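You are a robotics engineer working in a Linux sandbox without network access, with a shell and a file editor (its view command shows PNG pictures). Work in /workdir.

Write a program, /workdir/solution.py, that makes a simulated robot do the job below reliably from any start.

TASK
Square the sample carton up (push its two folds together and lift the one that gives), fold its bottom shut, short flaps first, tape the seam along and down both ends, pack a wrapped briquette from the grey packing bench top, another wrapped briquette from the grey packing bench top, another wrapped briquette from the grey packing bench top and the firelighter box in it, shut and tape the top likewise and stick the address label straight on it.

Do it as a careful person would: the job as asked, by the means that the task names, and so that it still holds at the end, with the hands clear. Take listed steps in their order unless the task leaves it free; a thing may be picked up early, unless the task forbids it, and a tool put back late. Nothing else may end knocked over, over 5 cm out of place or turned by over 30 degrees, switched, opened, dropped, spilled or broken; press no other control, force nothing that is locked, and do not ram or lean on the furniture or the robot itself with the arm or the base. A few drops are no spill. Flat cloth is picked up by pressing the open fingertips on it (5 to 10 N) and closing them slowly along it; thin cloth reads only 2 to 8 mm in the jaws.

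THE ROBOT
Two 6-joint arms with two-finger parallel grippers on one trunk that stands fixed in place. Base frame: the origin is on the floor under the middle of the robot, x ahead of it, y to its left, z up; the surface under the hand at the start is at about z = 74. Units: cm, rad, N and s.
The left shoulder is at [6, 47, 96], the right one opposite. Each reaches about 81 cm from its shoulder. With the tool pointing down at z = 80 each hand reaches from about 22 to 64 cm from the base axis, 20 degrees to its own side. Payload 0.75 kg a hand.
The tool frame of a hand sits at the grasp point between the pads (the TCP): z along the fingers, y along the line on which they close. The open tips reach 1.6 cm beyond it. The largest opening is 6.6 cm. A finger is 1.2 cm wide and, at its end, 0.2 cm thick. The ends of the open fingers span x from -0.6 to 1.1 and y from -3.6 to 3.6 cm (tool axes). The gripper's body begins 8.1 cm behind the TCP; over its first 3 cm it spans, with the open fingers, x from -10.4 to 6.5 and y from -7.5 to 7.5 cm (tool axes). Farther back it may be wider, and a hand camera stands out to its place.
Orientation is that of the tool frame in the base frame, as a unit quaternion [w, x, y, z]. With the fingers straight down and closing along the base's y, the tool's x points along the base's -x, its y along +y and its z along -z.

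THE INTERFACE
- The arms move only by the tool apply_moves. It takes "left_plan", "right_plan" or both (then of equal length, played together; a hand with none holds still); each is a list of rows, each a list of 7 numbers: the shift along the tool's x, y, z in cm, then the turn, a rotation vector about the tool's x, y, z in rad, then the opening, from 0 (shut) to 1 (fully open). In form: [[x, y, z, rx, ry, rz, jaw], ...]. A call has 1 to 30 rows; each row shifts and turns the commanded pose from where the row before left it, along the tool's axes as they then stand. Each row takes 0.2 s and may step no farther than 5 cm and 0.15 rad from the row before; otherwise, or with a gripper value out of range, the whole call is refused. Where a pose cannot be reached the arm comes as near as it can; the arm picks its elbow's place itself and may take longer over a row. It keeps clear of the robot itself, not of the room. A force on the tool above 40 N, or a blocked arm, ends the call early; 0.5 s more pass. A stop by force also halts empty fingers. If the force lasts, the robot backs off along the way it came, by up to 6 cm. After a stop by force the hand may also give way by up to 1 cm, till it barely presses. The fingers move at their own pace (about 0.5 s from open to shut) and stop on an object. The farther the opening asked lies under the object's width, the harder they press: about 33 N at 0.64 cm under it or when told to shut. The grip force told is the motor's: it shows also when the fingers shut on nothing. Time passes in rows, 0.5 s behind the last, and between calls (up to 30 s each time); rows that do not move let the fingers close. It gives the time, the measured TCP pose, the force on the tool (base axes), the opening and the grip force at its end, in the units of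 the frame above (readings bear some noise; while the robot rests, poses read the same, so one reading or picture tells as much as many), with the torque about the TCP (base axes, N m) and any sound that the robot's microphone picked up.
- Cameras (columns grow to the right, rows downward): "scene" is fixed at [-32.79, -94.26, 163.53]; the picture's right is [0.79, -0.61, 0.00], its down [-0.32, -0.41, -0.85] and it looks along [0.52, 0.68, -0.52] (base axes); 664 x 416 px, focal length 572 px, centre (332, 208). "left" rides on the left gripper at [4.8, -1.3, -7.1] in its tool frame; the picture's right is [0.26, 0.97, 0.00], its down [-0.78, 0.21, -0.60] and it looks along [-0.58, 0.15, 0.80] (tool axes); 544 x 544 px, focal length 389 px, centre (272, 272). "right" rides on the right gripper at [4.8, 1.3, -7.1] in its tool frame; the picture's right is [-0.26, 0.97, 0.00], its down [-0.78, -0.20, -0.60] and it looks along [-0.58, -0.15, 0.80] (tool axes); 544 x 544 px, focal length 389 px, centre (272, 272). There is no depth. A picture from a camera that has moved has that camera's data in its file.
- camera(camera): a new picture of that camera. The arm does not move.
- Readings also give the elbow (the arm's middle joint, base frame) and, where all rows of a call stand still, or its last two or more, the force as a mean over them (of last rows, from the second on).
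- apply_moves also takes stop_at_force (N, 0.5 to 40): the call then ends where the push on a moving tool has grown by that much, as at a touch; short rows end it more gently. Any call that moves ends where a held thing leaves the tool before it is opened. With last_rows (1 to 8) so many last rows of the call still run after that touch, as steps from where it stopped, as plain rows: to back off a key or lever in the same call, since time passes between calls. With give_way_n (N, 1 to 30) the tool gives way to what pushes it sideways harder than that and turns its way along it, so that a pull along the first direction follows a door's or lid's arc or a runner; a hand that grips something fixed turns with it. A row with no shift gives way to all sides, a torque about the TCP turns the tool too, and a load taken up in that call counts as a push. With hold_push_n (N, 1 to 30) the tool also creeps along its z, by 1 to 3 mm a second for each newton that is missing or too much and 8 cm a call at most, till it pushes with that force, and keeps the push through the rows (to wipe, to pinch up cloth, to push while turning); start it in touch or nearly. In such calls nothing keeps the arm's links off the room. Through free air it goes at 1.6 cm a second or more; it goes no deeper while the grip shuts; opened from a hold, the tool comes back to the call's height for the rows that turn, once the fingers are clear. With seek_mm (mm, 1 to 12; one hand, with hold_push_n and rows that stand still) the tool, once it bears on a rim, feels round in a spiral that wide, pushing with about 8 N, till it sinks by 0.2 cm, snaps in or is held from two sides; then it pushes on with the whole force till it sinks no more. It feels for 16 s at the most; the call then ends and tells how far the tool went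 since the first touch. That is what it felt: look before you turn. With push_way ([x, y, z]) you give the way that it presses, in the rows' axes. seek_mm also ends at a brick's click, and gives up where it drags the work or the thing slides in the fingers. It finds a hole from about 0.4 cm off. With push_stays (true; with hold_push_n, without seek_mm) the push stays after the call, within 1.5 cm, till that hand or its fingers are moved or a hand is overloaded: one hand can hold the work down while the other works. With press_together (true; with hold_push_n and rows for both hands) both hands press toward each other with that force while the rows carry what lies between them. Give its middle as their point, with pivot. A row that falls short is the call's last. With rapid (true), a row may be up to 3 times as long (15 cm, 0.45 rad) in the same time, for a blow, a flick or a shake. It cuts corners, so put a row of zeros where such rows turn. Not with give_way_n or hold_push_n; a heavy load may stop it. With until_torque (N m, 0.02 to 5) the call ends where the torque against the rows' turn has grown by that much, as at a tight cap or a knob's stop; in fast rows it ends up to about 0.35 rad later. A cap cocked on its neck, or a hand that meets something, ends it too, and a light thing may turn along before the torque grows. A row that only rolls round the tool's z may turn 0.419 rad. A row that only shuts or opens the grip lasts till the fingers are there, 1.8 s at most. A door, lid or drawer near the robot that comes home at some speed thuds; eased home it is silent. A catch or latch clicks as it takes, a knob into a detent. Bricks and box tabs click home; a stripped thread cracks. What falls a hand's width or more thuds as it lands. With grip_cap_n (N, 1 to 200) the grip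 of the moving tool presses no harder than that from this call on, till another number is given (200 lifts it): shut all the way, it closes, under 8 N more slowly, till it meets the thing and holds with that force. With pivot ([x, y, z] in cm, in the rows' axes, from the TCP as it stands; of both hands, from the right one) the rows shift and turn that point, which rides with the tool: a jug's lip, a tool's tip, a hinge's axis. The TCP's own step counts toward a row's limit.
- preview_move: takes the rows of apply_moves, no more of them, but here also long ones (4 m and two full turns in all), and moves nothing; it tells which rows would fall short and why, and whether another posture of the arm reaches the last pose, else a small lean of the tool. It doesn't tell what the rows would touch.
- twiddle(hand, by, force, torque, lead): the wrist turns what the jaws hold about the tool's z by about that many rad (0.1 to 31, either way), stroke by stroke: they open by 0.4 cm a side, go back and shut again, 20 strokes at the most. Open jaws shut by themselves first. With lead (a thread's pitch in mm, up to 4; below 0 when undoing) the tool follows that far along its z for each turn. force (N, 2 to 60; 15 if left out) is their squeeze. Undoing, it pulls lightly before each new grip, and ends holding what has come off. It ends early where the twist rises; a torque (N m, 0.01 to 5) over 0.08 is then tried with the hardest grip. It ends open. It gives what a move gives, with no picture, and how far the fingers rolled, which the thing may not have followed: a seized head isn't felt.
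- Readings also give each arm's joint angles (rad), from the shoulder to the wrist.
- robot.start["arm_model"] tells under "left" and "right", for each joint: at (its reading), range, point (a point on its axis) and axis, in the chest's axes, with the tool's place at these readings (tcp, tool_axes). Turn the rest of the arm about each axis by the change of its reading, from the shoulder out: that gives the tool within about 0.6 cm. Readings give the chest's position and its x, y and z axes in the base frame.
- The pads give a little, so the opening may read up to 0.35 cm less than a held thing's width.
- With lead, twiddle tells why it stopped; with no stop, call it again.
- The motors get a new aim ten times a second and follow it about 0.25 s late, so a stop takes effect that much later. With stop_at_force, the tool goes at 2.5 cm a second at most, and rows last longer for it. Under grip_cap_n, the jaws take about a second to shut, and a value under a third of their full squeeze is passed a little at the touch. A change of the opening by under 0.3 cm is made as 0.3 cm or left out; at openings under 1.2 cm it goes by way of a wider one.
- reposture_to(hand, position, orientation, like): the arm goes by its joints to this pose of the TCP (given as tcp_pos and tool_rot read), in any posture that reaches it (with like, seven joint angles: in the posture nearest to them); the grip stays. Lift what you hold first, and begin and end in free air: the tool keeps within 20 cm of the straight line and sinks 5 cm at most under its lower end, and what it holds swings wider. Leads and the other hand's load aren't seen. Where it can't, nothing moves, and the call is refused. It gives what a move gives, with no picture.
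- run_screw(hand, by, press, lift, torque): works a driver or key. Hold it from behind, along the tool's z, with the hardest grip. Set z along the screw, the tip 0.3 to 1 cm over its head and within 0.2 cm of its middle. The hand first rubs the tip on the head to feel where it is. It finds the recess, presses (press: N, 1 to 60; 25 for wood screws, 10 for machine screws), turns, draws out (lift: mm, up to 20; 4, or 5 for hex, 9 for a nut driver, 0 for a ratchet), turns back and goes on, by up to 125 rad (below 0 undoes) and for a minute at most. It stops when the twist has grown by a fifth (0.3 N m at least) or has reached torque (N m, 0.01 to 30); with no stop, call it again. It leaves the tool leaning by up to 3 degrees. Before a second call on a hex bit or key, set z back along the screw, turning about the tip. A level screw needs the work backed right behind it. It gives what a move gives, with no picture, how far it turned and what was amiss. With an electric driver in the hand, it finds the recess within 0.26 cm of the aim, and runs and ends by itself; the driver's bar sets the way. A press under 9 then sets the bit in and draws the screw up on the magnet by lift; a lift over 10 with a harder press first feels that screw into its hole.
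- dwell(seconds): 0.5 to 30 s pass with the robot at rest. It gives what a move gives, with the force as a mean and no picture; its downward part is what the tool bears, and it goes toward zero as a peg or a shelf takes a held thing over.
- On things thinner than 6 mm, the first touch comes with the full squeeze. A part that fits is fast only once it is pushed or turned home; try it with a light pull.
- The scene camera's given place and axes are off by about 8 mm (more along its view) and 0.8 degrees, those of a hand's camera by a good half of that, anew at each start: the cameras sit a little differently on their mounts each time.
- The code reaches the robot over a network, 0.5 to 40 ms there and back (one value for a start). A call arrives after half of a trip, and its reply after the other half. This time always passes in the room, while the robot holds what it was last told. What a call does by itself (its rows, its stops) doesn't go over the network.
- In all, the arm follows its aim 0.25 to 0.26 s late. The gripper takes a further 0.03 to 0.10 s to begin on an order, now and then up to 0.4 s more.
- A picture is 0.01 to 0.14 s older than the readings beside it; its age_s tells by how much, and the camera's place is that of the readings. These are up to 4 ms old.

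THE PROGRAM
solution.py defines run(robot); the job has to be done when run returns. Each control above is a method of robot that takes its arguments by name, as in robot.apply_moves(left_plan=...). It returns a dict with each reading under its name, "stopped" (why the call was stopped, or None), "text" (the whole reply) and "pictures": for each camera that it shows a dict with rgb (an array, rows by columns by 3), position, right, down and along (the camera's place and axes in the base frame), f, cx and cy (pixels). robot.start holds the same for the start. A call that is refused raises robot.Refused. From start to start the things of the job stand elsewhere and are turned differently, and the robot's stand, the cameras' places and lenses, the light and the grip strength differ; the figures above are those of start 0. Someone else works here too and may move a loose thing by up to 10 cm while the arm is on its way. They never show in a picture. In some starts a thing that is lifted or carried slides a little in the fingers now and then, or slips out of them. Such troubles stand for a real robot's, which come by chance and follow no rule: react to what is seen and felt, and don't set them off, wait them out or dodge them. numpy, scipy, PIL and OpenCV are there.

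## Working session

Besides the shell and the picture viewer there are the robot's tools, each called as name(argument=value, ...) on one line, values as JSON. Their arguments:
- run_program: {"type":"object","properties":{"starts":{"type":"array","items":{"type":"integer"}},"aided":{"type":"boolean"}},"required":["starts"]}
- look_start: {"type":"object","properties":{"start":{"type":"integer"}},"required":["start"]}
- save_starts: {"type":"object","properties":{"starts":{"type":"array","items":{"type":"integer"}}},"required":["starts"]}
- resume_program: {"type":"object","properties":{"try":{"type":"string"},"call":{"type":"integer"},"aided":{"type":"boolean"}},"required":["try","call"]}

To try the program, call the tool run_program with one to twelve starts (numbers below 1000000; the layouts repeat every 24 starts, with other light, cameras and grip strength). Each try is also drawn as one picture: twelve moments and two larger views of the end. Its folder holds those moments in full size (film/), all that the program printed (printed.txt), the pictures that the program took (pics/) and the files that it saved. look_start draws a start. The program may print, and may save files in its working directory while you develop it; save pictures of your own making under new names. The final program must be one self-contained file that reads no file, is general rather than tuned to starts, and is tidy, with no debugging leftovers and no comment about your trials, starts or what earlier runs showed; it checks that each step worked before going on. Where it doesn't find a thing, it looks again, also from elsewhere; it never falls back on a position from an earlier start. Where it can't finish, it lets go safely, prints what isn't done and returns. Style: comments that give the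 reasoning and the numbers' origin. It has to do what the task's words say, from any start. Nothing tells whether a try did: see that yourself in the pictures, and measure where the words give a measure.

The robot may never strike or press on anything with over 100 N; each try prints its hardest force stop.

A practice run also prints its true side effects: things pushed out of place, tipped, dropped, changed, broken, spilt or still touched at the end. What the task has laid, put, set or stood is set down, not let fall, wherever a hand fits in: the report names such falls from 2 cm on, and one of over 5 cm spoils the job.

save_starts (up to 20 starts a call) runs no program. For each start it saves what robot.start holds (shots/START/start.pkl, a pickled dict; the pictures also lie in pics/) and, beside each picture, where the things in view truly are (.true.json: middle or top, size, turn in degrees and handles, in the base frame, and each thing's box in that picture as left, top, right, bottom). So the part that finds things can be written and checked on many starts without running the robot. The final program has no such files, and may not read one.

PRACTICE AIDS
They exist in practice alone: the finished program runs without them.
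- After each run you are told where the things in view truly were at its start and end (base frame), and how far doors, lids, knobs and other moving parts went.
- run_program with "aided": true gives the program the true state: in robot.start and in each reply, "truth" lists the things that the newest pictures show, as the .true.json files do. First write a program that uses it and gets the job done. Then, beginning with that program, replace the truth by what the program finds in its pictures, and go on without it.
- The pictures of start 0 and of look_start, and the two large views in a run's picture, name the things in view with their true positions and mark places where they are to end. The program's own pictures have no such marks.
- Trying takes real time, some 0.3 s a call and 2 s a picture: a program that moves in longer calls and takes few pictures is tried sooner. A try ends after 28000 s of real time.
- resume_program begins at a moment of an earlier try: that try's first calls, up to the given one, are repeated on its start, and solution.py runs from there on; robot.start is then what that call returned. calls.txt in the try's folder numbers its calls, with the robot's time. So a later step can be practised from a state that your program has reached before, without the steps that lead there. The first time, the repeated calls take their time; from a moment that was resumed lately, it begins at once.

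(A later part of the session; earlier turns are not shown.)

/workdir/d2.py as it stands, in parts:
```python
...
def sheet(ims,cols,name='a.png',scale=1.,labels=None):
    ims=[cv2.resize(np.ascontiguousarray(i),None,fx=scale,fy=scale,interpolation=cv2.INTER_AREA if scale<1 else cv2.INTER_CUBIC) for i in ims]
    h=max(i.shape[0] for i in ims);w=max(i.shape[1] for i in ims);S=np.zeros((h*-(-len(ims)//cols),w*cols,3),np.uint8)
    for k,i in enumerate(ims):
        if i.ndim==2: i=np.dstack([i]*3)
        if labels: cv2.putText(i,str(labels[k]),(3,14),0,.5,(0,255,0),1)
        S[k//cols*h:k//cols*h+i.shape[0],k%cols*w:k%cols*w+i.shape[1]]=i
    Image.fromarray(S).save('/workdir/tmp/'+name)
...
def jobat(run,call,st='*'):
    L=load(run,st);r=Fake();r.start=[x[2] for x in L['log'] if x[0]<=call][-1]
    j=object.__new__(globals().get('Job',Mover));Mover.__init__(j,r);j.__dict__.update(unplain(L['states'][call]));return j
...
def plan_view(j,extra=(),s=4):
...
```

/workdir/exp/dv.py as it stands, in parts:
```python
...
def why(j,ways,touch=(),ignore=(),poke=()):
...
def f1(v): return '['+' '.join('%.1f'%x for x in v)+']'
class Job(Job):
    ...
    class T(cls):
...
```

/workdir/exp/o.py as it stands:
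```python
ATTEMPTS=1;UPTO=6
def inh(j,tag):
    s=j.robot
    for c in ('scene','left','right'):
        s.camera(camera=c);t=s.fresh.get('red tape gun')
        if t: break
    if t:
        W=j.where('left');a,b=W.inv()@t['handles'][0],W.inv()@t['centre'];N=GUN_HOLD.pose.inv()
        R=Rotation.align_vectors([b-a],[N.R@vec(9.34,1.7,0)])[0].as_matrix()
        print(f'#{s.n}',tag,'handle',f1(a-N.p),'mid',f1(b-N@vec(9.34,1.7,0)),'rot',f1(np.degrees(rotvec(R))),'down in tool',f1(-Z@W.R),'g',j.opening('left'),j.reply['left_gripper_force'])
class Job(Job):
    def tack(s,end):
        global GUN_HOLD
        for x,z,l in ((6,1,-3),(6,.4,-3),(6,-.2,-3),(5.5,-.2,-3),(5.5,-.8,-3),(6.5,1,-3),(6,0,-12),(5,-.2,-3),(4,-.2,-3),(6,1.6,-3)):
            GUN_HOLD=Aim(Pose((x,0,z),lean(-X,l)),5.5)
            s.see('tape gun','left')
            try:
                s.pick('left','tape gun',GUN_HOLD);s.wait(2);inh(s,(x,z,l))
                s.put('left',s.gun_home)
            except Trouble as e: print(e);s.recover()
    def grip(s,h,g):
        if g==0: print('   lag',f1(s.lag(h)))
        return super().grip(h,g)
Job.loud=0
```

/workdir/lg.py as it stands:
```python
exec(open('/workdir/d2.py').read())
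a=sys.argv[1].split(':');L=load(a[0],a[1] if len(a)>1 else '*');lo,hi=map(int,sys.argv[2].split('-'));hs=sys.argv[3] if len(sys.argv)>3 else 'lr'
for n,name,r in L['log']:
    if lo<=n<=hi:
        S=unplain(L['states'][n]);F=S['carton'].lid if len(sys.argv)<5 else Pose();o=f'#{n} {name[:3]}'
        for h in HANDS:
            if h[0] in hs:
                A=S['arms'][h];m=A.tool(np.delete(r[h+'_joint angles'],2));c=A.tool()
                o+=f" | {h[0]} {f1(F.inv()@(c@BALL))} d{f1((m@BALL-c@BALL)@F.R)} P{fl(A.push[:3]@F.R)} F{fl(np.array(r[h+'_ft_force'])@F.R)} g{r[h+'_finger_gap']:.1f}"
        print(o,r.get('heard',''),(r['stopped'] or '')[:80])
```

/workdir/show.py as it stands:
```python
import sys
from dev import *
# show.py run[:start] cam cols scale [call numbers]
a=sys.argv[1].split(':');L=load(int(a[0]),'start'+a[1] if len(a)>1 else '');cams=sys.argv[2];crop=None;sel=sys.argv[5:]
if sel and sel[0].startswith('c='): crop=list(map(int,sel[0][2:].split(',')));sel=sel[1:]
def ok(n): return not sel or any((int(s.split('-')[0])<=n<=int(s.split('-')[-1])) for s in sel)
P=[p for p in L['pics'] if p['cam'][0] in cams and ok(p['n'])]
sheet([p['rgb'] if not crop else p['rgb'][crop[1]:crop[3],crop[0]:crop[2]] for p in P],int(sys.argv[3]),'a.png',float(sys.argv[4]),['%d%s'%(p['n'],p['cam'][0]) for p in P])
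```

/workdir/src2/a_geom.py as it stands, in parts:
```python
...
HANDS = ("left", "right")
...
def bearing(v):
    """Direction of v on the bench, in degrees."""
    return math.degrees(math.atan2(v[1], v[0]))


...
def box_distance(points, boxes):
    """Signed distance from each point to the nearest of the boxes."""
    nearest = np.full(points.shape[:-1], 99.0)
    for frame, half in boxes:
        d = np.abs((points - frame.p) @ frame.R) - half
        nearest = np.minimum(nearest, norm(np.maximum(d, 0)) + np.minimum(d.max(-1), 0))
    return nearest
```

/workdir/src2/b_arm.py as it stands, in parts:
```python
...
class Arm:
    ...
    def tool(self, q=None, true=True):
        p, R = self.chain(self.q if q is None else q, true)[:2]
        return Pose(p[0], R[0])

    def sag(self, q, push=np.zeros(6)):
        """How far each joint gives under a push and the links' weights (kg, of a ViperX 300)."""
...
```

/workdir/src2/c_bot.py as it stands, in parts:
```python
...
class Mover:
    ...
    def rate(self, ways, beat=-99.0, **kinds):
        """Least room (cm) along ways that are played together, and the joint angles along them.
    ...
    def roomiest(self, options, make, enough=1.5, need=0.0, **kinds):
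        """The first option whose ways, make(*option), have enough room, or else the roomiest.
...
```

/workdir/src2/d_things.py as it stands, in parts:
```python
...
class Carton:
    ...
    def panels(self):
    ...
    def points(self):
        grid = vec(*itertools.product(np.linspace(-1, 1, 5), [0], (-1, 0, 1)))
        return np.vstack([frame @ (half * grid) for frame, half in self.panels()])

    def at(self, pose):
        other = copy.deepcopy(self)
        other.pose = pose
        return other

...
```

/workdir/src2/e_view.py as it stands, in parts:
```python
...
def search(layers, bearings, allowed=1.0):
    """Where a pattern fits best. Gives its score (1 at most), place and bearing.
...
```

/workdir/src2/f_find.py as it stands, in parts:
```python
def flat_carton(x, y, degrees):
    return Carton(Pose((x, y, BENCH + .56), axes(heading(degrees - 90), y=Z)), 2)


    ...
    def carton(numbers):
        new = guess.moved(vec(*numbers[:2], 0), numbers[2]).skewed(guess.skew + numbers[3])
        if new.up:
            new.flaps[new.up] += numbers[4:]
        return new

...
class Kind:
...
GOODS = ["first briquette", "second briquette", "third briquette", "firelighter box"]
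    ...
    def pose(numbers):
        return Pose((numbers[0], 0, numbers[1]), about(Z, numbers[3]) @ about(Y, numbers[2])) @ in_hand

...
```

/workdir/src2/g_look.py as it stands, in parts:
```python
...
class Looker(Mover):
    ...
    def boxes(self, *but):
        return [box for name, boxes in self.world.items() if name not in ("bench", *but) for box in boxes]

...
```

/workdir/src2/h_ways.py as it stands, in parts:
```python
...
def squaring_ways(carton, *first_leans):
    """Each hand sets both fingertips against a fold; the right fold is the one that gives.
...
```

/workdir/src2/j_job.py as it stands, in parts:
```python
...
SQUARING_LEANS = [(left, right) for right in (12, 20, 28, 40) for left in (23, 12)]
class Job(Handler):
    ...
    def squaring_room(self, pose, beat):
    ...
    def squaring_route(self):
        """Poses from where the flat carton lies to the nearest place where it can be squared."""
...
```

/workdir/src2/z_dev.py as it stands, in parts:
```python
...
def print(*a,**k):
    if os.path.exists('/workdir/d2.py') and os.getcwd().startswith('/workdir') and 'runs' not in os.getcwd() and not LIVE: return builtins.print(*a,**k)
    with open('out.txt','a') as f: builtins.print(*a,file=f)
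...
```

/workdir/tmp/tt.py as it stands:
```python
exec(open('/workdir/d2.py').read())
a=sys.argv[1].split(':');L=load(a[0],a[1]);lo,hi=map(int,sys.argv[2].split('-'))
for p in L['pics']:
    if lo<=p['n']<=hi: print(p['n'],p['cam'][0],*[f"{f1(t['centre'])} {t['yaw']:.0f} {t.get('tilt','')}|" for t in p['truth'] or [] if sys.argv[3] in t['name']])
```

resume_program(try="081_start101", call=219, aided=true)

```text
start 101: the program ran to its end; ended at 780 s after 154 calls; force stops 0; side effects: none; picture: runs/083_start101/film.png
truly, at the start (base frame, cm): wrapped briquette middle [40.6, -33.5, 75.9], turned -116.0 degrees; sample carton inside top [26.9, 27.9, 81.8], turned -77.0 degrees; wrapped briquette middle [30.6, -17.7, 75.9], turned -5.0 degrees; wrapped briquette middle [26.8, -2.2, 75.9], turned 12.0 degrees; firelighter box middle [43.0, -22.2, 75.5], turned 2.0 degrees; address label middle [45.1, -7.6, 81.5], turned -107.0 degrees; label feeder middle [47.6, -8.3, 77.7], turned -107.0 degrees; sample carton back wall middle [34.5, 14.2, 75.1], turned to 178.0 degrees (shut 90.0, open 0.0); sample carton back top flap middle [43.1, 16.1, 75.1], turned to 0.0 degrees (shut 90.0, open 0.0); sample carton left wall middle [30.4, 32.3, 74.8], turned to 2.0 degrees (shut 90.0, open 0.0); sample carton front top flap middle [39.9, 30.8, 74.2], turned to 0.0 degrees (shut 90.0, open 0.0); sample carton right wall middle [35.2, 10.8, 74.4], turned to 2.0 degrees (shut 90.0, open 0.0); sample carton left top flap middle [38.7, 34.1, 74.8], turned to 0.0 degrees (shut 90.0, open 0.0); sample carton back bottom flap middle [25.8, 12.3, 75.1], turned to 0.0 degrees (shut 90.0, open 0.0); sample carton right top flap middle [43.5, 12.6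, 74.4], turned to -0.0 degrees (shut 90.0, open 0.0); sample carton front bottom flap middle [22.5, 26.9, 74.2], turned to 0.0 degrees (shut 90.0, open 0.0)
truly, at the end (base frame, cm): sample carton middle [29.5, 24.1, 86.6], turned -119.0 degrees; wrapped briquette middle [26.3, -8.4, 75.9], turned 151.0 degrees; wrapped briquette middle [30.6, -17.7, 75.9], turned -5.0 degrees; firelighter box middle [43.0, -22.2, 75.5], turned 2.0 degrees; address label middle [45.1, -7.6, 81.5], turned -107.0 degrees; wrapped briquette middle [40.6, -33.5, 75.9], turned -116.0 degrees; sample carton front bottom flap middle [32.2, 22.6, 94.0], turned to 53.4 degrees (shut 90.0, open 0.0); sample carton left bottom flap middle [39.6, 26.8, 90.9], turned to 96.1 degrees (shut 90.0, open 0.0); sample carton left wall middle [41.5, 30.0, 86.6], turned to 88.6 degrees (shut 90.0, open 0.0); sample carton back bottom flap middle [40.1, 17.9, 94.0], turned to 53.1 degrees (shut 90.0, open 0.0); sample carton right bottom flap middle [32.6, 13.7, 90.8], turned to 97.4 degrees (shut 90.0, open 0.0); sample carton left top flap middle [41.6, 30.0, 78.2], turned to -0.0 degrees (shut 90.0, open 0.0); sample carton back wall middle [42.8, 16.4, 86.6], turned to 91.4 degrees (shut 90.0, open 0.0); sample carton front top flap middle [29.5, 24.1, 77.8], turned to 0.7 degrees (shut 90.0, open 0.0); sample carton right wall middle [30.7, 10.5, 86.6], turned to 88.6 degrees (shut 90.0, open 0.0); grate middle [39.0, -53.2, 74.8], turned 0.0 degrees
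truly, parts that move: sample carton back wall turns from 90 (shut) to 0 (open) degrees: 178 at the start, 91.4 to 178 on the way, 91.4 at the end; sample carton back top flap turns from 90 (shut) to 0 (open) degrees: 0 at the start, 0 to 1.4 on the way, 1.4 at the end; sample carton left wall turns from 90 (shut) to 0 (open) degrees: 2 at the start, 2 to 88.6 on the way, 88.6 at the end; sample carton front top flap turns from 90 (shut) to 0 (open) degrees: 0 at the start, 0 to 0.7 on the way, 0.7 at the end; sample carton right wall turns from 90 (shut) to 0 (open) degrees: 2 at the start, 2 to 88.6 on the way, 88.6 at the end; sample carton left top flap turns from 90 (shut) to 0 (open) degrees: 0 at the start, 0 to 0 on the way, -0 at the end; sample carton back bottom flap turns from 90 (shut) to 0 (open) degrees: 0 at the start, 0 to 53.1 on the way, 53.1 at the end; sample carton right top flap turns from 90 (shut) to 0 (open) degrees: -0 at the start, -0 to -0 on the way, -0 at the end
```

```bash
cd /workdir && cat runs/083_start101/out.txt | sed 's/down in tool[^]]*]//' | cut -c1-170 | head -30
```

```text
   lag [0.1 0.1 0.1]
#230 (6, 1, -3) handle [0.6 -0.5 -2.4] mid [-0.3 -0.6 1.1] rot [-3.8 -21.2 -1.6]  g 2.17 25.9
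   lag [0.2 0.2 0.1]
#245 (6, 0.4, -3) handle [0.9 -0.5 -2.1] mid [0.0 -0.7 1.2] rot [-3.6 -20.5 -1.9]  g 2.17 25.9
   lag [0.1 0.2 0.1]
#260 (6, -0.2, -3) handle [1.1 -0.6 -2.1] mid [0.2 -0.7 1.3] rot [-3.7 -20.9 -1.9]  g 2.17 25.7
   lag [0.1 0.3 0.1]
#275 (5.5, -0.2, -3) handle [1.1 -0.6 -1.8] mid [0.3 -0.7 1.4] rot [-3.6 -20.0 -1.6]  g 2.17 26.2
   lag [0.1 0.2 0.0]
#290 (5.5, -0.8, -3) handle [1.0 -0.5 -1.9] mid [0.3 -0.7 1.3] rot [-3.5 -19.8 -1.7]  g 2.2 26.3
   lag [0.1 0.1 0.1]
#305 (6.5, 1, -3) handle [0.5 -0.5 -2.2] mid [-0.2 -0.7 1.0] rot [-3.4 -19.3 -2.0]  g 2.17 26.0
   lag [-0.1 0.0 -0.0]
#320 (6, 0, -12) handle [0.8 -0.6 -2.0] mid [-0.4 -0.7 1.1] rot [-3.3 -19.6 -1.7]  g 2.17 26.1
   lag [0.1 0.1 0.1]
#335 (5, -0.2, -3) handle [0.9 -0.6 -1.9] mid [0.1 -0.7 1.4] rot [-3.6 -20.2 -1.6]  g 2.2 25.6
   lag [0.2 0.1 0.1]
#350 (4, -0.2, -3) handle [0.7 -0.6 -1.2] mid [0.1 -0.7 1.8] rot [-3.2 -18.2 -1.5]  g 2.17 25.9
   lag [0.2 0.1 0.1]
#365 (6, 1.6, -3) handle [0.4 -0.5 -2.3] mid [-0.4 -0.7 1.1] rot [-3.7 -20.7 -1.9]  g 2.17 26.3
#370 reposture left [0.   0.01 0.   0.01 0.   0.   0.  ]
#371 reposture right [ 0.    0.02  0.    0.01 -0.    0.    0.  ]
END 373 779.9
```

```bash
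cd /workdir && ./py tmp/tt.py 81:104 280-320 gun; ./py lg.py 81:104 286-293 l; ./py show.py 81:104 l 3 .6 291-312
```

```text
296 l
299 l
302 l [50.1 43.3 78.6] 17 90|
305 l
309 l
313 r
316 r [50.1 43.3 78.6] 17 90|
319 r [50.1 43.3 78.6] 17 90|
#286 app | l [30.1 0.1 23.8] d[0.3 -0.1 -0.5] P[0 0 4] F[-0 0 -6] g2.2  
#287 app | l [30.5 0.1 25.1] d[0.3 -0.0 -0.7] P[0 0 4] F[1 -2 -6] g2.2  
#288 app | l [30.5 0.1 25.1] d[0.3 -0.0 -0.5] P[0 0 4] F[1 -1 -5] g2.2  
#289 app | l [34.4 0.9 18.6] d[0.3 -0.0 -1.0] P[0 0 0] F[-1 0 -3] g2.2  
#290 app | l [22.7 15.9 -8.0] d[3.6 -2.4 1.5] P[0 0 0] F[0 -0 1] g0.0 thud stopped in row 16 (left hand): the held thing left the tool; the commanded pose 
#291 rep | l [26.4 13.5 -6.5] d[-0.0 0.1 -0.0] P[0 0 0] F[0 0 -0] g0.0  
#292 rep | l [26.4 13.5 -6.5] d[-0.0 0.1 -0.0] P[0 0 0] F[-0 -0 -1] g0.0  
#293 app | l [26.4 13.5 -6.5] d[-0.0 0.0 -0.0] P[0 0 0] F[0 0 -0] g6.6  
```

View /workdir/tmp/a.png

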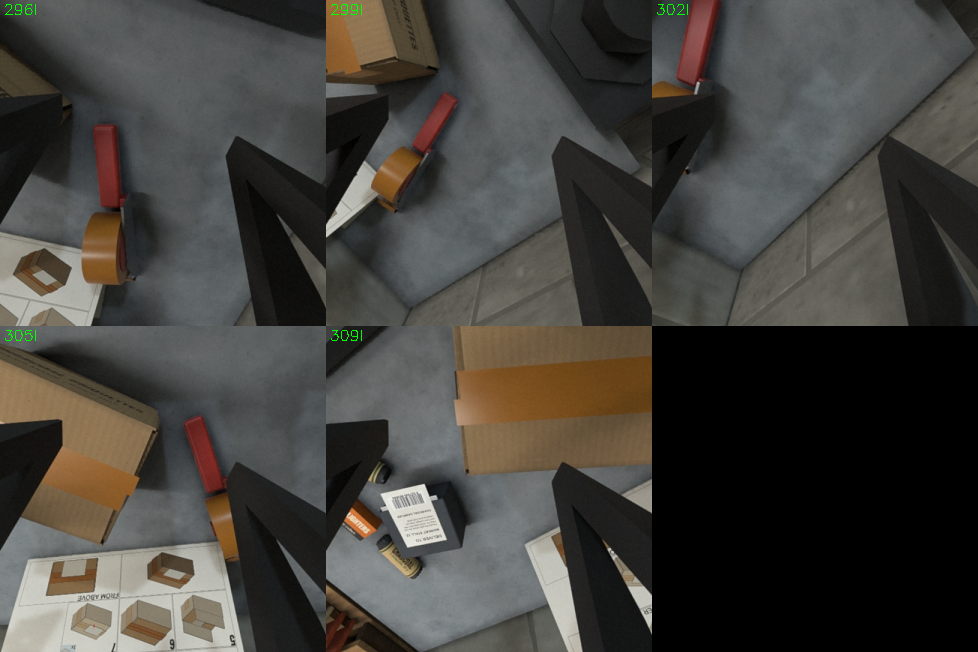

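```bash
cd /workdir && cat exp/sqtrace.py | head -3; (echo "ATTEMPTS=1;UPTO=3;TR2=(2,);Job.loud=2"; cat exp/sqtrace.py) > exp/o.py; ./m 81:108 109; ./py lg.py 81:108 116-119 lr
```

```text
class Job(Job):
    def go(s,step=2.,turn=.1,rest=0,**w):
        if s.k in TR2 and len(w)==2 and isinstance(w['left'],list) and len(w['left'])>4:
#116 app | l [20.0 0.0 -0.1] d[0.0 -0.1 0.0] P[0 0 0] F[0 0 2] g6.6 | r [-21.9 -4.9 22.0] d[-0.0 0.1 -0.3] P[0 0 0] F[6 -2 1] g6.6  
#117 app | l [20.0 0.0 -0.1] d[-0.0 0.0 -0.1] P[0 0 0] F[1 -0 1] g6.6 | r [-20.3 0.0 -0.3] d[-0.1 0.2 0.2] P[0 0 0] F[0 1 2] g6.6  
#118 app | l [16.1 -0.0 -11.1] d[2.3 0.4 -0.4] P[0 0 0] F[12 -3 -5] g6.6 | r [-18.1 -0.0 -2.7] d[-0.8 0.1 -1.0] P[0 0 0] F[-4 0 0] g6.6  
#119 app | l [6.2 0.0 2.1] d[11.9 0.3 -7.9] P[0 0 0] F[2 -2 -0] g6.6 | r [-11.9 -0.0 1.6] d[-7.8 -0.8 -3.2] P[0 0 0] F[1 -1 -1] g6.6  stopped in row 16 (left hand): the arm was blocked (hand on something outside); 
```

resume_program(try="081_start108", call=109, aided=true)

```text
start 108: the program ran to its end; ended at 251 s after 27 calls; force stops 0; side effects: none; picture: runs/084_start108/film.png
truly, at the start (base frame, cm): wrapped briquette middle [28.6, -13.0, 75.9], turned -9.0 degrees; sample carton inside top [38.0, 28.6, 81.8], turned -127.0 degrees; wrapped briquette middle [25.6, -3.2, 75.9], turned 18.0 degrees; wrapped briquette middle [29.3, -25.1, 75.9], turned -16.0 degrees; firelighter box middle [49.8, -21.2, 75.5], turned -63.0 degrees; address label middle [42.5, -7.9, 81.5], turned -74.0 degrees; label feeder middle [45.0, -7.2, 77.7], turned -74.0 degrees; sample carton back wall middle [32.6, 13.9, 75.1], turned to 178.0 degrees (shut 90.0, open 0.0); sample carton back top flap middle [39.7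, 8.6, 75.1], turned to 0.0 degrees (shut 90.0, open 0.0); sample carton right wall middle [30.5, 11.1, 74.4], turned to 2.0 degrees (shut 90.0, open 0.0); sample carton back bottom flap middle [25.5, 19.2, 75.1], turned to 0.0 degrees (shut 90.0, open 0.0); sample carton left wall middle [43.7, 28.7, 74.8], turned to 2.0 degrees (shut 90.0, open 0.0); sample carton front top flap middle [48.7, 20.6, 74.2], turned to 0.0 degrees (shut 90.0, open 0.0); sample carton right top flap middle [37.3, 6.0, 74.4], turned to -0.0 degrees (shut 90.0, open 0.0); sample carton left top flap middle [50.5, 23.6, 74.8], turned to 0.0 degrees (shut 90.0, open 0.0); sample carton front bottom flap middle [34.5, 31.2, 74.2], turned to 0.0 degrees (shut 90.0, open 0.0)
truly, at the end (base frame, cm): sample carton middle [38.5, 27.6, 74.2], turned -110.0 degrees; wrapped briquette middle [39.5, -22.5, 75.9], turned -60.0 degrees; sample carton inside top [34.3, 29.1, 81.8], turned -110.0 degrees; wrapped briquette middle [28.6, -13.0, 75.9], turned -9.0 degrees; wrapped briquette middle [29.3, -25.1, 75.9], turned -16.0 degrees; firelighter box middle [49.8, -21.2, 75.5], turned -63.0 degrees; address label middle [42.5, -7.9, 81.5], turned -74.0 degrees; sample carton left bottom flap middle [31.7, 33.8, 74.8], turned to -0.0 degrees (shut 90.0, open 0.0); red tape gun middle [39.8, 51.5, 76.9], turned 22.0 degrees; sample carton left wall middle [39.7, 30.9, 74.8], turned to 2.0 degrees (shut 90.0, open 0.0); sample carton front bottom flap middle [30.2, 30.6, 74.2], turned to 0.4 degrees (shut 90.0, open 0.0); grate middle [39.0, -53.2, 74.8], turned 0.0 degrees; narrow clay tile middle [51.9, -55.5, 79.0], turned -90.0 degrees; sample carton left top flap middle [47.7, 28.0, 74.8],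 turned to -0.4 degrees (shut 90.0, open 0.0); narrow clay tile middle [55.3, -55.5, 79.0], turned -90.0 degrees; sample carton front top flap middle [46.9, 24.6, 74.2], turned to 0.5 degrees (shut 90.0, open 0.0)
truly, parts that move: sample carton back wall turns from 90 (shut) to 0 (open) degrees: 178 at the start, 178 to 178 on the way, 178 at the end; sample carton back top flap turns from 90 (shut) to 0 (open) degrees: 0 at the start, 0 to 0.4 on the way, 0.4 at the end; sample carton right wall turns from 90 (shut) to 0 (open) degrees: 2 at the start, 2 to 2 on the way, 2 at the end; sample carton back bottom flap turns from 90 (shut) to 0 (open) degrees: 0 at the start, 0 to 0.2 on the way, 0.2 at the end; sample carton left wall turns from 90 (shut) to 0 (open) degrees: 2 at the start, 2 to 2 on the way, 2 at the end; sample carton front top flap turns from 90 (shut) to 0 (open) degrees: 0 at the start, 0 to 0.5 on the way, 0.5 at the end; sample carton right top flap turns from 90 (shut) to 0 (open) degrees: -0 at the start, -0.2 to -0 on the way, -0 at the end; sample carton left top flap turns from 90 (shut) to 0 (open) degrees: 0 at the start, -0.4 to 0 on the way, -0.4 at the end
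```

```bash
cd /workdir && cat runs/084_start108/out.txt | cut -c1-230 | head -14
```

```text
== 2 square the carton @109 t=217.4
  #115 carton [36.8 22.0 66.9] 2 [0 0 0 0] sh 0.94 err [0.0 0.3 -0.0 0.5] true 2 [nan nan 0 -0]
   square the carton [12, 12] 1.3  l/39: r/39:
#119 C[-0.3 -0.1 0.6] x[10.0 -0.1 0.0] z[-0.1 -10.0 -0.0] sk2 | l[-9.1 -0.2 -0.1]d[0.1 -0.1 0.0][0 -1 1] | r[-9.2 -0.3 -0.1]d[-0.2 0.2 0.1][-2 1 1]
#121 C[1.5 0.0 0.7] x[10.0 0.0 0.2] z[0.0 -10.0 -0.0] sk2 | l[-8.4 0.2 -0.1]d[1.2 0.1 -0.0][7 1 3] | r[-7.7 -0.3 -0.1]d[-0.6 0.1 -0.1][-16 -0 3]
#123 C[1.8 -0.0 3.0] x[9.9 0.1 -1.1] z[0.1 -10.0 -0.0] sk2 | l[-8.5 0.1 -0.1]d[1.3 0.2 -0.0][7 -0 5] | r[-7.6 -0.3 -0.2]d[-1.2 0.0 -1.7][-12 1 -1]
#125 C[2.5 -0.0 4.9] x[9.8 0.1 -2.1] z[0.1 -10.0 -0.0] sk2 | l[-8.5 0.1 -0.1]d[1.8 0.3 -0.0][9 1 7] | r[-7.6 -0.3 -0.3]d[-1.0 -0.0 -1.4][-21 0 2]
#127 C[-4.8 0.0 6.8] x[9.9 0.1 -1.6] z[0.1 -10.0 -0.0] sk2 | l[-8.4 0.3 -0.0]d[2.5 0.3 -0.5][11 -3 -4] | r[-7.6 -0.5 -0.1]d[-0.8 -0.0 -1.0][-4 -0 0]
#129 C[-2.3 -0.2 9.2] x[9.9 0.3 -1.0] z[0.3 -10.0 0.1] sk2 | l[-8.4 0.4 0.0]d[6.0 0.4 -0.7][29 1 -6] | r[-7.6 -0.5 -0.2]d[-1.8 -0.5 -2.2][-22 -2 2]
#130 l [41.1 31.9 84. ] d [ 2.7  7.2 -1.8] r11.4 F [ 3.  2. -2.] g 6.57 stopped in row 4 (left hand): the arm was blocked (hand on something outside); the command 
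#130 r [30.7  7.5 89.4] d [-1.  -4.3 -3. ] r8.8 F [-0.  1. -0.] g 6.58 stopped in row 4 (left hand): the arm was blocked (hand on something outside); the command 
  !! #130  < wrapped square go go go play>
Trying to square the carton: stopped in row 4 (left hand): the arm was blocked (hand on something outside); the commanded pose is now the measured one.
#131 reposture left [ 0.    0.02  0.    0.01 -0.   -0.    0.  ]
```

```bash
cd /workdir && cat runs/079_*/out.txt | sed 's/ z\[[^]]*\]//' | cut -c1-200 | head -9; cat > tmp/sq.py <<'E'
exec(open('/workdir/d2.py').read())
import re
for run in map(int,sys.argv[1:]):
  for d in sorted(glob.glob(f'runs/{run:03d}_start*')):
    st=d.split('start')[1];T=open(d+'/out.txt').read();m=re.search(r'== 2.*\n  #(\d+) carton (\[.*?\]).*err (\[.*?\]).*\n(.*)',T)
    if not m: continue
    j=jobat(run,int(m[1])+1,st);r,o=j.roomiest(SQUARING_LEANS,functools.partial(squaring_ways,j.carton),1,-.6,touch=('bench',),ignore=('carton',))
    P=j.rate(squaring_ways(j.carton,*o),99)[1];c=[]
    for h in HANDS:
        a=j.arms[h];q=P[h][3];x=j.carton.pose.x;c.append((a.tool(q+a.sag(q)-a.sag(q,np.r_[x,0,0,0])).p-a.tool(q).p)@np.c_[x,Z])
    print(st,m[2],o,'give',*[np.round(x,2) for x in c],re.search(r'(true \d+|stopped)',T[m.start(4):])[0])
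E
./py tmp/sq.py 77 78 81
```

```text
== 2 square the carton @143 t=298.7
  #149 carton [33.4 28.3 87.5] 2 [0 0 0 0] sh 0.84 err [-0.7 -0.1 -0.1 0.3] true 2 [nan nan 0 0]
#153 C[0.1 -0.6 0.6] x[10.0 -0.0 0.0] sk2 | l[-8.7 -0.3 -0.8]d[0.1 0.1 0.2][3 2 11] | r[-9.6 -0.4 -0.6]d[-0.1 0.0 0.2][-3 2 2]
#155 C[1.5 -1.0 0.7] x[10.0 0.2 0.1] sk2 | l[-8.0 -0.2 -0.7]d[0.7 0.0 0.3][7 -0 12] | r[-8.2 -0.2 0.2]d[-1.0 -1.6 0.3][-18 3 7]
#157 C[1.8 -1.2 2.8] x[10.0 0.2 -0.4] sk12 | l[-7.9 -0.2 -0.8]d[0.7 0.1 0.3][6 0 8] | r[-8.3 -0.2 0.3]d[-1.6 -1.9 -1.5][-9 -1 -2]
#159 C[2.6 -0.9 4.8] x[10.0 0.1 -0.3] sk30 | l[-7.9 -0.5 -0.8]d[0.7 0.1 0.3][5 1 13] | r[-8.2 -0.4 0.3]d[-0.9 -1.4 -0.8][-8 1 -0]
#161 C[-5.3 -0.5 6.7] x[9.9 -0.1 1.3] sk43 | l[-7.9 -0.3 -0.8]d[0.5 0.2 0.0][4 -3 -3] | r[-8.1 -0.5 0.0]d[-0.5 -0.4 -0.8][3 -4 -2]
#163 C[-4.0 -0.7 10.4] x[9.5 -0.0 3.1] sk75 | l[-7.9 -0.4 -0.8]d[0.3 0.0 0.2][1 1 -3] | r[-7.9 -0.7 0.2]d[-0.4 -0.7 0.2][-7 3 1]
#165 C[-2.4 -0.6 12.1] x[9.1 -0.1 4.1] sk98 | l[-7.8 -0.5 -0.7]d[0.2 -0.0 0.2][2 2 0] | r[-7.7 -0.8 0.0]d[-0.2 -0.6 0.4][-7 3 0]
53 [35.5 20.1 79.9] (12, 12) give [0.18 0.  ] [0.14 0.08] true 88
56 [38.3 19.8 74.6] (12, 12) give [0.23 0.  ] [0.12 0.09] true 88
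58 [34.5 13.9 80.9] (12, 12) give [ 0.18 -0.01] [0.15 0.08] true 2
59 [35.3 23.8 80.1] (12, 12) give [0.18 0.01] [0.13 0.09] true 88
60 [37.6 22.2 66.5] (12, 12) give [0.25 0.01] [0.1  0.09] true 2
61 [34.6 19.2 89.8] (23, 12) give [ 0.14 -0.01] [0.19 0.08] true 88
64 [37.7 25.6 78.4] (23, 20) give [0.21 0.01] [0.12 0.1 ] true 88
67 [34.9 14.7 70.5] (23, 12) give [ 0.23 -0.  ] [0.12 0.08] true 88
69 [37.4 28.1 82.4] (23, 28) give [0.2  0.01] [0.14 0.1 ] true 88
70 [34.8 30.0 73.7] (23, 28) give [0.2  0.01] [0.09 0.1 ] true 88
71 [33.5 24.0 90.6] (23, 12) give [ 0.13 -0.  ] [0.19 0.08] true 88
72 [33.4 28.3 87.5] (23, 28) give [0.15 0.  ] [0.15 0.09] true 77
74 [36.5 16.5 66.6] (23, 12) give [0.26 0.  ] [0.11 0.09] true 88
78 [34.8 11.6 82.2] (12, 12) give [ 0.18 -0.02] [0.15 0.07] true 87
79 [34.3 28.0 89.5] (23, 28) give [0.15 0.  ] [0.17 0.09] true 88
81 [32.3 31.7 80.3] (23, 40) give [0.17 0.01] [0.09 0.1 ] true 74
84 [36.5 22.3 66.7] (12, 12) give [0.24 0.01] [0.1  0.09] true 88
86 [33.5 19.9 90.4] (12, 12) give [ 0.12 -0.01] [0.19 0.07] true 88
87 [34.6 27.8 80.0] (12, 20) give [0.17 0.01] [0.12 0.1 ] true 88
89 [35.6 21.6 80.2] (23, 12) give [0.19 0.  ] [0.13 0.09] true 88
90 [35.0 13.9 81.1] (12, 12) give [ 0.18 -0.01] [0.15 0.08] true 88
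93 [35.5 27.6 86.2] (23, 28) give [0.17 0.  ] [0.15 0.09] true 88
94 [34.8 29.9 73.4] (12, 28) give [0.2  0.02] [0.09 0.1 ] true 88
100 [35.8 20.1 73.8] (12, 12) give [0.21 0.01] [0.12 0.09] true 87
101 [35.5 20.2 80.2] (12, 12) give [0.18 0.  ] [0.14 0.08] true 87
103 [33.7 28.1 88.8] (23, 28) give [0.15 0.  ] [0.16 0.09] true 88
104 [37.5 19.8 74.3] (12, 12) give [0.23 0.  ] [0.12 0.09] true 88
108 [36.8 22.0 66.9] (12, 12) give [0.24 0.01] [0.1  0.09] stopped
110 [34.3 19.1 90.1] (23, 12) give [ 0.13 -0.01] [0.19 0.07] true 88
116 [34.8 20.4 73.4] (23, 12) give [0.21 0.  ] [0.11 0.09] true 88
117 [36.9 28.0 80.8] (23, 28) give [0.2  0.01] [0.13 0.1 ] true 88
96 [33.4 28.1 86.5] (23, 28) give [0.15 0.  ] [0.15 0.09] true 88
97 [36.6 22.1 66.5] (23, 12) give [0.25 0.01] [0.1  0.09] true 87
99 [37.6 19.8 87.4] (12, 12) give [ 0.17 -0.01] [0.19 0.08] true 85
```

```bash
cd /workdir && cat > tmp/sq2.py <<'E'
exec(open('/workdir/d2.py').read())
import re
for a in sys.argv[1:]:
    run,st,*n=a.split(':');run=int(run);T=open(f'runs/{run:03d}_start{st}/out.txt').read();m=re.search(r'== 2.*\n  #(\d+) carton (\[.*?\])',T)
    j=jobat(run,int(n[0]) if n else int(m[1])+1,st)
    for o in ((23,12),(27,12),(31,12)) if not n else ((23,20),(23,28),(23,40),(23,50)):
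        W=squaring_ways(j.carton,*o);print(st,o,'%.1f'%j.rate(W,touch=('bench',),ignore=('carton',))[0],why(j,W,touch=('bench',),ignore=('carton',)))
E
./py tmp/sq2.py 81:108 81:99 81:101 78:78 78:87 78:94 77:58 81:105:125
```

```text
108 (23, 12) 0.4  l/39: tape gun r3 s26 0.4; r/39:
108 (27, 12) -0.3  l/39: tape gun r3 s26 -0.3; r/39:
108 (31, 12) -0.6  l/39: tape gun r3 s26 -0.6; r/39:
99 (23, 12) -0.1  l/39: tape gun r3 s26 -0.1; r/39:
99 (27, 12) -0.7  l/39: tape gun r3 s26 -0.7; r/39:
99 (31, 12) -0.9  l/39: tape gun r3 s26 -0.9; r/39:
101 (23, 12) 0.7  l/39: tape gun r3 s26 0.7; r/39:
101 (27, 12) 0.1  l/39: tape gun r3 s26 0.1; r/39:
101 (31, 12) -0.6  l/39: tape gun r3 s26 -0.6; r/39:
78 (23, 12) 0.8  l/39: tape gun r3 s26 0.8; r/39:
78 (27, 12) 0.1  l/39: tape gun r3 s26 0.1; r/39:
78 (31, 12) -0.6  l/39: tape gun r3 s26 -0.6; r/39:
87 (23, 12) -5.9  l/39: tape gun r3 s26 0.6; r/39: joint2 r7 -5.9;
87 (27, 12) -5.9  l/39: tape gun r3 s26 -0.1; r/39: joint2 r7 -5.9;
87 (31, 12) -5.9  l/39: tape gun r3 s26 -0.5; r/39: joint2 r7 -5.9;
94 (23, 12) -6.0  l/39: tape gun r3 s26 0.2; r/39: joint2 r5 -6.0;
94 (27, 12) -6.0  l/39: tape gun r3 s26 -0.5; r/39: joint2 r5 -6.0;
94 (31, 12) -6.0  l/39: tape gun r3 s26 -1.0; r/39: joint2 r5 -6.0;
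58 (23, 12) 0.1  l/39: tape gun r3 s26 0.1; r/39:
58 (27, 12) -0.7  l/39: tape gun r3 s26 -0.7; r/39:
58 (31, 12) -1.3  l/39: tape gun r3 s26 -1.3; r/39:
105 (23, 20) -6.1  l/39: r/39: joint2 r9 -6.1; robot r3 s17 0.1;
105 (23, 28) -0.1  l/39: r/39: joint2 r20 0.1; robot r3 s17 -0.1;
105 (23, 40) -0.5  l/39: r/39: robot r2 s17 -0.5;
105 (23, 50) -0.7  l/39: r/39: bench r5 s26 0.8; robot r2 s17 -0.7;
```

```bash
cd /workdir && cat > tmp/l9.py <<'E'
exec(open('/workdir/d2.py').read())
ims=[]
for n in (79,103):
    j=jobat(81,n,105);r=j.squaring_route();print([f1([*p.p[:2],bearing(p.x)]) for p in r or []],j.spot.p,bearing(j.spot.x))
    ims.append(plan_view(j,j.carton.at(r[-1]).panels() if r else [],5)[50:650])
for d in (60,67,74,81,88,95):
  print(d)
  for x in (32,33,34,35,36,38):
    print('  ',x,*['%5.1f/%4.1f'%(max(j.squaring_room(flat_carton(x,y,d).pose,-3),-3),box_distance(flat_carton(x,y,d).points(),j.boxes('carton','robot',*GOODS)).min()) for y in (28,29,30,31,32,33,34)])
sheet(ims,2)
E
./py tmp/l9.py
```

```text
['[28.7 25.6 109.9]', '[33.0 32.0 81.0]'] [34. 26. 74.] 72.0
[] [34. 26. 74.] 72.0
60
   32  -3.0/ 4.0  -3.0/ 4.5  -3.0/ 5.2  -3.0/ 5.9  -3.0/ 6.3  -3.0/ 6.4  -3.0/ 5.5
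   33  -3.0/ 3.1  -3.0/ 3.8  -3.0/ 4.5  -3.0/ 5.2  -3.0/ 5.3  -3.0/ 5.6  -3.0/ 5.0
   34  -3.0/ 2.4  -3.0/ 3.1  -3.0/ 3.7  -3.0/ 4.2  -3.0/ 4.4  -3.0/ 4.7  -3.0/ 4.8
   35  -3.0/ 1.8  -3.0/ 2.3  -3.0/ 3.1  -3.0/ 3.2  -3.0/ 3.4  -3.0/ 3.9  -3.0/ 4.5
   36  -2.3/ 0.9  -2.9/ 1.7  -2.9/ 2.3  -3.0/ 2.2  -3.0/ 2.5  -3.0/ 3.1  -3.0/ 3.6
   38  -0.9/ 0.1  -0.9/ 0.8  -1.7/ 0.4  -1.7/ 0.3  -3.0/ 1.2  -3.0/ 1.5  -3.0/ 1.6
67
   32  -3.0/ 2.7  -3.0/ 3.2  -3.0/ 3.5  -3.0/ 3.6  -3.0/ 3.9  -3.0/ 4.4  -3.0/ 5.0
   33  -3.0/ 1.8  -3.0/ 2.6  -3.0/ 2.5  -3.0/ 2.6  -3.0/ 3.0  -3.0/ 3.6  -3.0/ 4.4
   34  -2.0/ 1.2  -2.0/ 1.9  -2.5/ 1.5  -2.5/ 1.6  -3.0/ 2.2  -3.0/ 3.0  -3.0/ 3.9
   35  -1.0/ 0.8  -1.5/ 0.9  -1.5/ 0.6  -2.2/ 0.8  -2.2/ 1.7  -3.0/ 2.6  -3.0/ 3.6
   36  -0.0/ 0.3  -0.5/ 0.0  -0.5/-0.3  -1.2/ 0.4  -1.2/ 1.4  -3.0/ 2.3  -3.0/ 3.2
   38   1.5/-1.0   1.5/-1.0   0.0/-1.0   0.0/-0.3  -3.0/ 0.7  -3.0/ 1.6  -3.0/ 2.6
74
   32  -1.6/ 1.4  -1.6/ 1.1  -2.0/ 1.0  -2.0/ 1.6  -2.0/ 2.5  -2.4/ 3.5  -3.0/ 4.4
   33  -0.6/ 0.5  -0.6/ 0.1  -1.0/ 0.3  -1.0/ 1.2  -1.4/ 2.2  -1.4/ 3.1  -3.0/ 4.0
   34   0.4/-0.5   0.0/-0.8   0.0/-0.1  -0.4/ 0.9  -0.4/ 1.8  -1.6/ 2.8  -3.0/ 3.7
   35   1.4/-1.0   1.0/-1.0   1.0/-0.4   0.0/ 0.5  -0.1/ 1.5  -3.0/ 2.4  -3.0/ 3.4
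   36   1.0/-1.0   1.3/-1.0   0.0/-0.7   0.0/ 0.2  -0.8/ 1.1  -3.0/ 2.1  -3.0/ 3.0
   38  -0.4/-1.0  -0.1/-1.0  -0.6/-1.0  -0.3/-0.5  -3.0/ 0.4  -3.0/ 1.4  -3.0/ 2.3
81
   32  -0.6/-1.0  -0.6/-0.2  -0.6/ 0.7  -0.6/ 1.7  -0.6/ 2.6  -0.6/ 3.6  -3.0/ 4.5
   33   0.4/-1.0   0.4/-0.5   0.4/ 0.4   0.0/ 1.3   0.0/ 2.3  -2.3/ 3.2  -3.0/ 4.1
   34   0.9/-1.0   0.7/-0.9   0.8/ 0.0   0.0/ 1.0   0.0/ 1.9  -3.0/ 2.9  -3.0/ 3.8
   35  -0.2/-1.0  -0.0/-1.0  -0.4/-0.3  -0.4/ 0.6  -1.6/ 1.6  -3.0/ 2.5  -3.0/ 3.5
   36  -0.5/-1.0  -0.5/-1.0  -1.0/-0.6  -1.4/ 0.3  -3.0/ 1.2  -3.0/ 2.2  -3.0/ 3.1
   38  -0.9/-1.0  -1.8/-1.0  -1.8/-1.0  -3.0/-0.4  -3.0/ 0.6  -3.0/ 1.5  -3.0/ 2.4
88
   32   0.5/-0.7   0.0/ 0.2   0.2/ 1.2  -0.3/ 2.1  -0.4/ 3.0  -3.0/ 4.0  -3.0/ 4.9
   33  -0.4/-1.0  -0.5/-0.1  -1.2/ 0.8  -1.2/ 1.8  -2.9/ 2.7  -3.0/ 3.6  -3.0/ 4.6
   34  -0.5/-1.0  -0.5/-0.5  -1.8/ 0.5  -1.7/ 1.4  -3.0/ 2.4  -3.0/ 3.3  -3.0/ 4.2
   35  -0.6/-1.0  -1.3/-0.8  -1.8/ 0.1  -3.0/ 1.1  -3.0/ 2.0  -3.0/ 3.0  -3.0/ 3.9
   36  -1.2/-1.0  -1.8/-1.0  -1.8/-0.2  -3.0/ 0.7  -3.0/ 1.7  -3.0/ 2.6  -3.0/ 3.5
   38  -2.6/-1.0  -2.8/-1.0  -3.0/-0.9  -3.0/ 0.0  -3.0/ 1.0  -3.0/ 1.9  -3.0/ 2.9
95
   32  -0.7/ 0.0  -1.5/ 1.0  -1.8/ 1.9  -3.0/ 2.9  -3.0/ 3.8  -3.0/ 4.7  -3.0/ 4.1
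   33  -0.9/-0.3  -1.8/ 0.6  -1.8/ 1.6  -3.0/ 2.5  -3.0/ 3.5  -3.0/ 4.4  -3.0/ 4.0
   34  -1.8/-0.6  -1.8/ 0.3  -3.0/ 1.2  -3.0/ 2.2  -3.0/ 3.1  -3.0/ 4.1  -3.0/ 3.8
   35  -2.4/-1.0  -2.4/-0.0  -3.0/ 0.9  -3.0/ 1.8  -3.0/ 2.8  -3.0/ 3.7  -3.0/ 3.7
   36  -3.0/-1.0  -3.0/-0.4  -3.0/ 0.5  -3.0/ 1.5  -3.0/ 2.4  -3.0/ 3.4  -3.0/ 3.5
   38  -3.0/-1.0  -3.0/-0.1  -3.0/ 0.5  -3.0/ 1.2  -3.0/ 2.2  -3.0/ 3.2  -3.0/ 3.3
```

View /workdir/tmp/a.png

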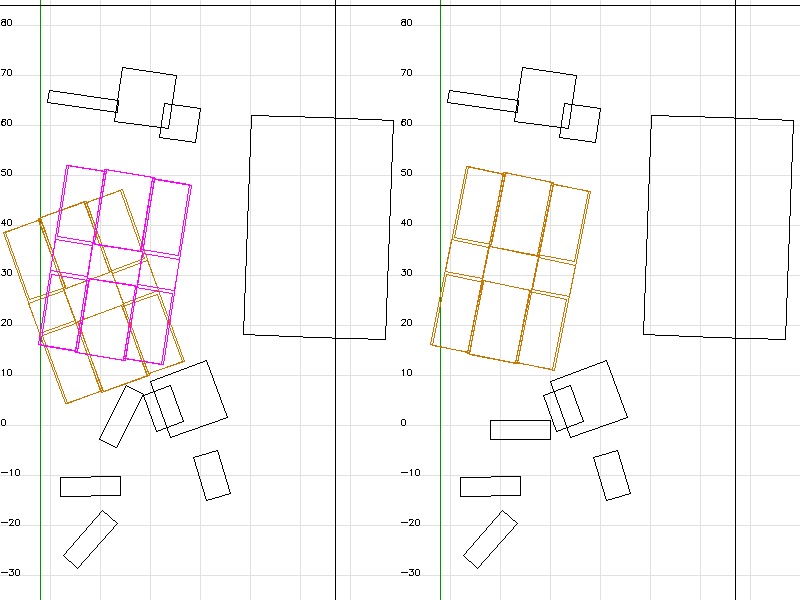

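```bash
cd /workdir && grep -A32 "== 8" runs/081_start117/out.txt | grep -v repost | cut -c1-150 | head -26; ./py lg.py 81:117 535-545 l | cut -c1-120;  ./py tmp/tt.py 81:117 430-560 briq | cut -c1-130 | tail -14; ./py show.py 81:117 lr 4 .45 500-512 545-556
```

```text
== 8 pack the first briquette @418 t=910.7
  #430 carton [34.0 21.5 66.6] 89 [-43 -0 2 4] sh 0.68 err [0.0 -0.0 0.0 0.5] true 88 [-41 0 1 -0]
  #433 third briquette [59.3 29.4 119.4] err [-0.5 1.2 0.4]
== 9 pack the second briquette @443 t=960.5
  #455 carton [34.9 23.5 65.0] 89 [-42 -1 2 4] sh 0.69 err [-0.0 -0.1 0.0 0.4] true 88 [-41 0 1 -0]
  #472 carton [34.8 21.1 66.7] 88 [-42 -1 2 4] sh 0.69 err [0.0 -0.0 0.0 0.4] true 88 [-41 0 1 -0]
  #475 second briquette [35.2 -4.1 29.3] err [-0.6 -0.5 0.3]
== 10 pack the third briquette @486 t=1050.4
  #492 carton [36.4 25.3 67.9] 88 [-41 4 4 7] sh 0.72 err [0.0 -0.0 0.0 0.5] true 88 [-41 0 1 -1]
  #509 carton [34.9 21.2 66.8] 88 [-42 -1 2 3] sh 0.68 err [0.0 -0.0 0.0 0.5] true 88 [-41 0 1 -1]
  #512 first briquette [40.6 -14.0 167.7] err [0.1 -0.1 0.7]
  #526 first briquette [33.0 0.7 -0.5] err [0.4 0.2 0.5]
#537 l [36.6 20.1 77. ] d [-0.6 -3.4  2.9] r5.6 F [-2. -0.  6.] g 4.4 stopped in row 1 (left hand): the force on the tool passed its limit at 49 N (th
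  !! #537  < wrapped pack let_go grip play>
Trying to pack the third briquette: stopped in row 1 (left hand): the force on the tool passed its limit at 49 N (the readings are from after the stop
  #552 carton [35.0 21.2 66.8] 88 [-43 -1 2 2] sh 0.70 err [0.0 0.0 0.0 0.5] true 88 [-41 0 1 -1]
  #591 first briquette [53.4 50.8 159.2] err [16.7 26.4 3.2]
  !! #594  < wrapped pack pick>
Trying to pack the third briquette: the first briquette is no longer where it was.
  #609 carton [35.0 21.2 66.7] 88 [-43 -1 1 2] sh 0.71 err [0.0 -0.0 0.0 0.5] true 88 [-41 0 1 -1]
  #654 first briquette [53.8 50.9 158.8] err [17.1 26.5 2.8]
  !! #657  < wrapped pack pick>
Trying to pack the third briquette: the first briquette is no longer where it was.
#535 app | l [-3.6 -2.1 9.0] d[-0.0 0.0 -0.1] P[0 0 0] F[0 -1 0] g3.6  
#536 app | l [-0.3 -2.1 -8.7] d[-3.1 -0.9 2.8] P[0 0 0] F[-7 11 35] g3.6  
#537 app | l [-0.3 -2.1 -8.7] d[-3.4 -0.9 2.9] P[0 0 0] F[-1 2 6] g4.4  stopped in row 1 (left hand): the force on the t
#538 rep | l [-3.7 -2.9 -5.8] d[0.0 0.0 0.0] P[0 0 0] F[-1 2 4] g4.4  
#539 rep | l [-3.7 -2.9 -5.8] d[-0.0 -0.0 0.0] P[0 0 0] F[0 1 2] g4.4  
#540 app | l [-0.2 -3.3 -2.2] d[-0.0 -0.0 -0.1] P[0 0 0] F[-1 -3 -2] g4.4  
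#541 app | l [-0.2 -3.3 -2.2] d[-0.0 0.1 -0.1] P[0 0 0] F[-1 -2 -2] g4.4  
#542 dwe | l [-0.2 -3.3 -2.2] d[0.0 0.1 -0.1] P[0 0 0] F[-0 -3 -2] g4.4  
#544 app | l [17.3 6.5 12.7] d[0.1 0.0 0.0] P[0 0 0] F[-2 2 -1] g6.6  
#545 dwe | l [17.3 6.5 12.7] d[0.1 0.0 0.1] P[0 0 0] F[-2 2 -1] g6.6  
500 r [34.6 19.0 76.3] -23 30| [36.2 23.4 76.3] -21 31| [40.5 -13.9 75.9] -13 0|
503 l [34.6 19.0 76.3] -23 30| [36.2 23.4 76.3] -21 31| [40.5 -13.9 75.9] -13 0|
506 r [34.6 19.0 76.3] -23 30| [36.2 23.4 76.3] -21 31| [40.5 -13.9 75.9] -13 0|
509 l [34.6 19.0 76.3] -23 30| [36.2 23.4 76.3] -21 31| [40.5 -13.9 75.9] -13 0|
512 r [34.6 19.0 76.3] -23 30| [36.2 23.4 76.3] -21 31| [40.5 -13.9 75.9] -13 0|
515 r [34.6 19.0 76.3] -23 30| [36.2 23.4 76.3] -21 31| [40.5 -13.9 75.9] -13 0|
526 l [34.6 19.0 76.3] -23 30| [36.2 23.4 76.3] -21 31| [32.6 0.5 75.9] 179 0|
529 l [34.6 19.0 76.3] -23 30| [36.2 23.4 76.3] -21 31| [32.6 0.5 75.9] 179 0|
543 r [36.0 20.5 76.2] -24 0| [36.7 24.4 76.6] -24 0| [34.0 15.9 76.6] -8 0|
546 l [36.0 20.5 76.2] -24 0| [36.7 24.4 76.6] -24 0| [34.0 15.9 76.6] -8 0|
549 r [36.0 20.5 76.2] -24 0| [36.7 24.4 76.6] -24 0| [34.0 15.9 76.6] -8 0|
552 l [36.0 20.5 76.2] -24 0| [36.7 24.4 76.6] -24 0| [34.0 15.9 76.6] -8 0|
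555 l [36.0 20.5 76.2] -24 0| [36.7 24.4 76.6] -24 0| [34.0 15.9 76.6] -8 0|
558 l [36.0 20.5 76.2] -24 0| [36.7 24.4 76.6] -24 0| [34.0 15.9 76.6] -8 0|
```

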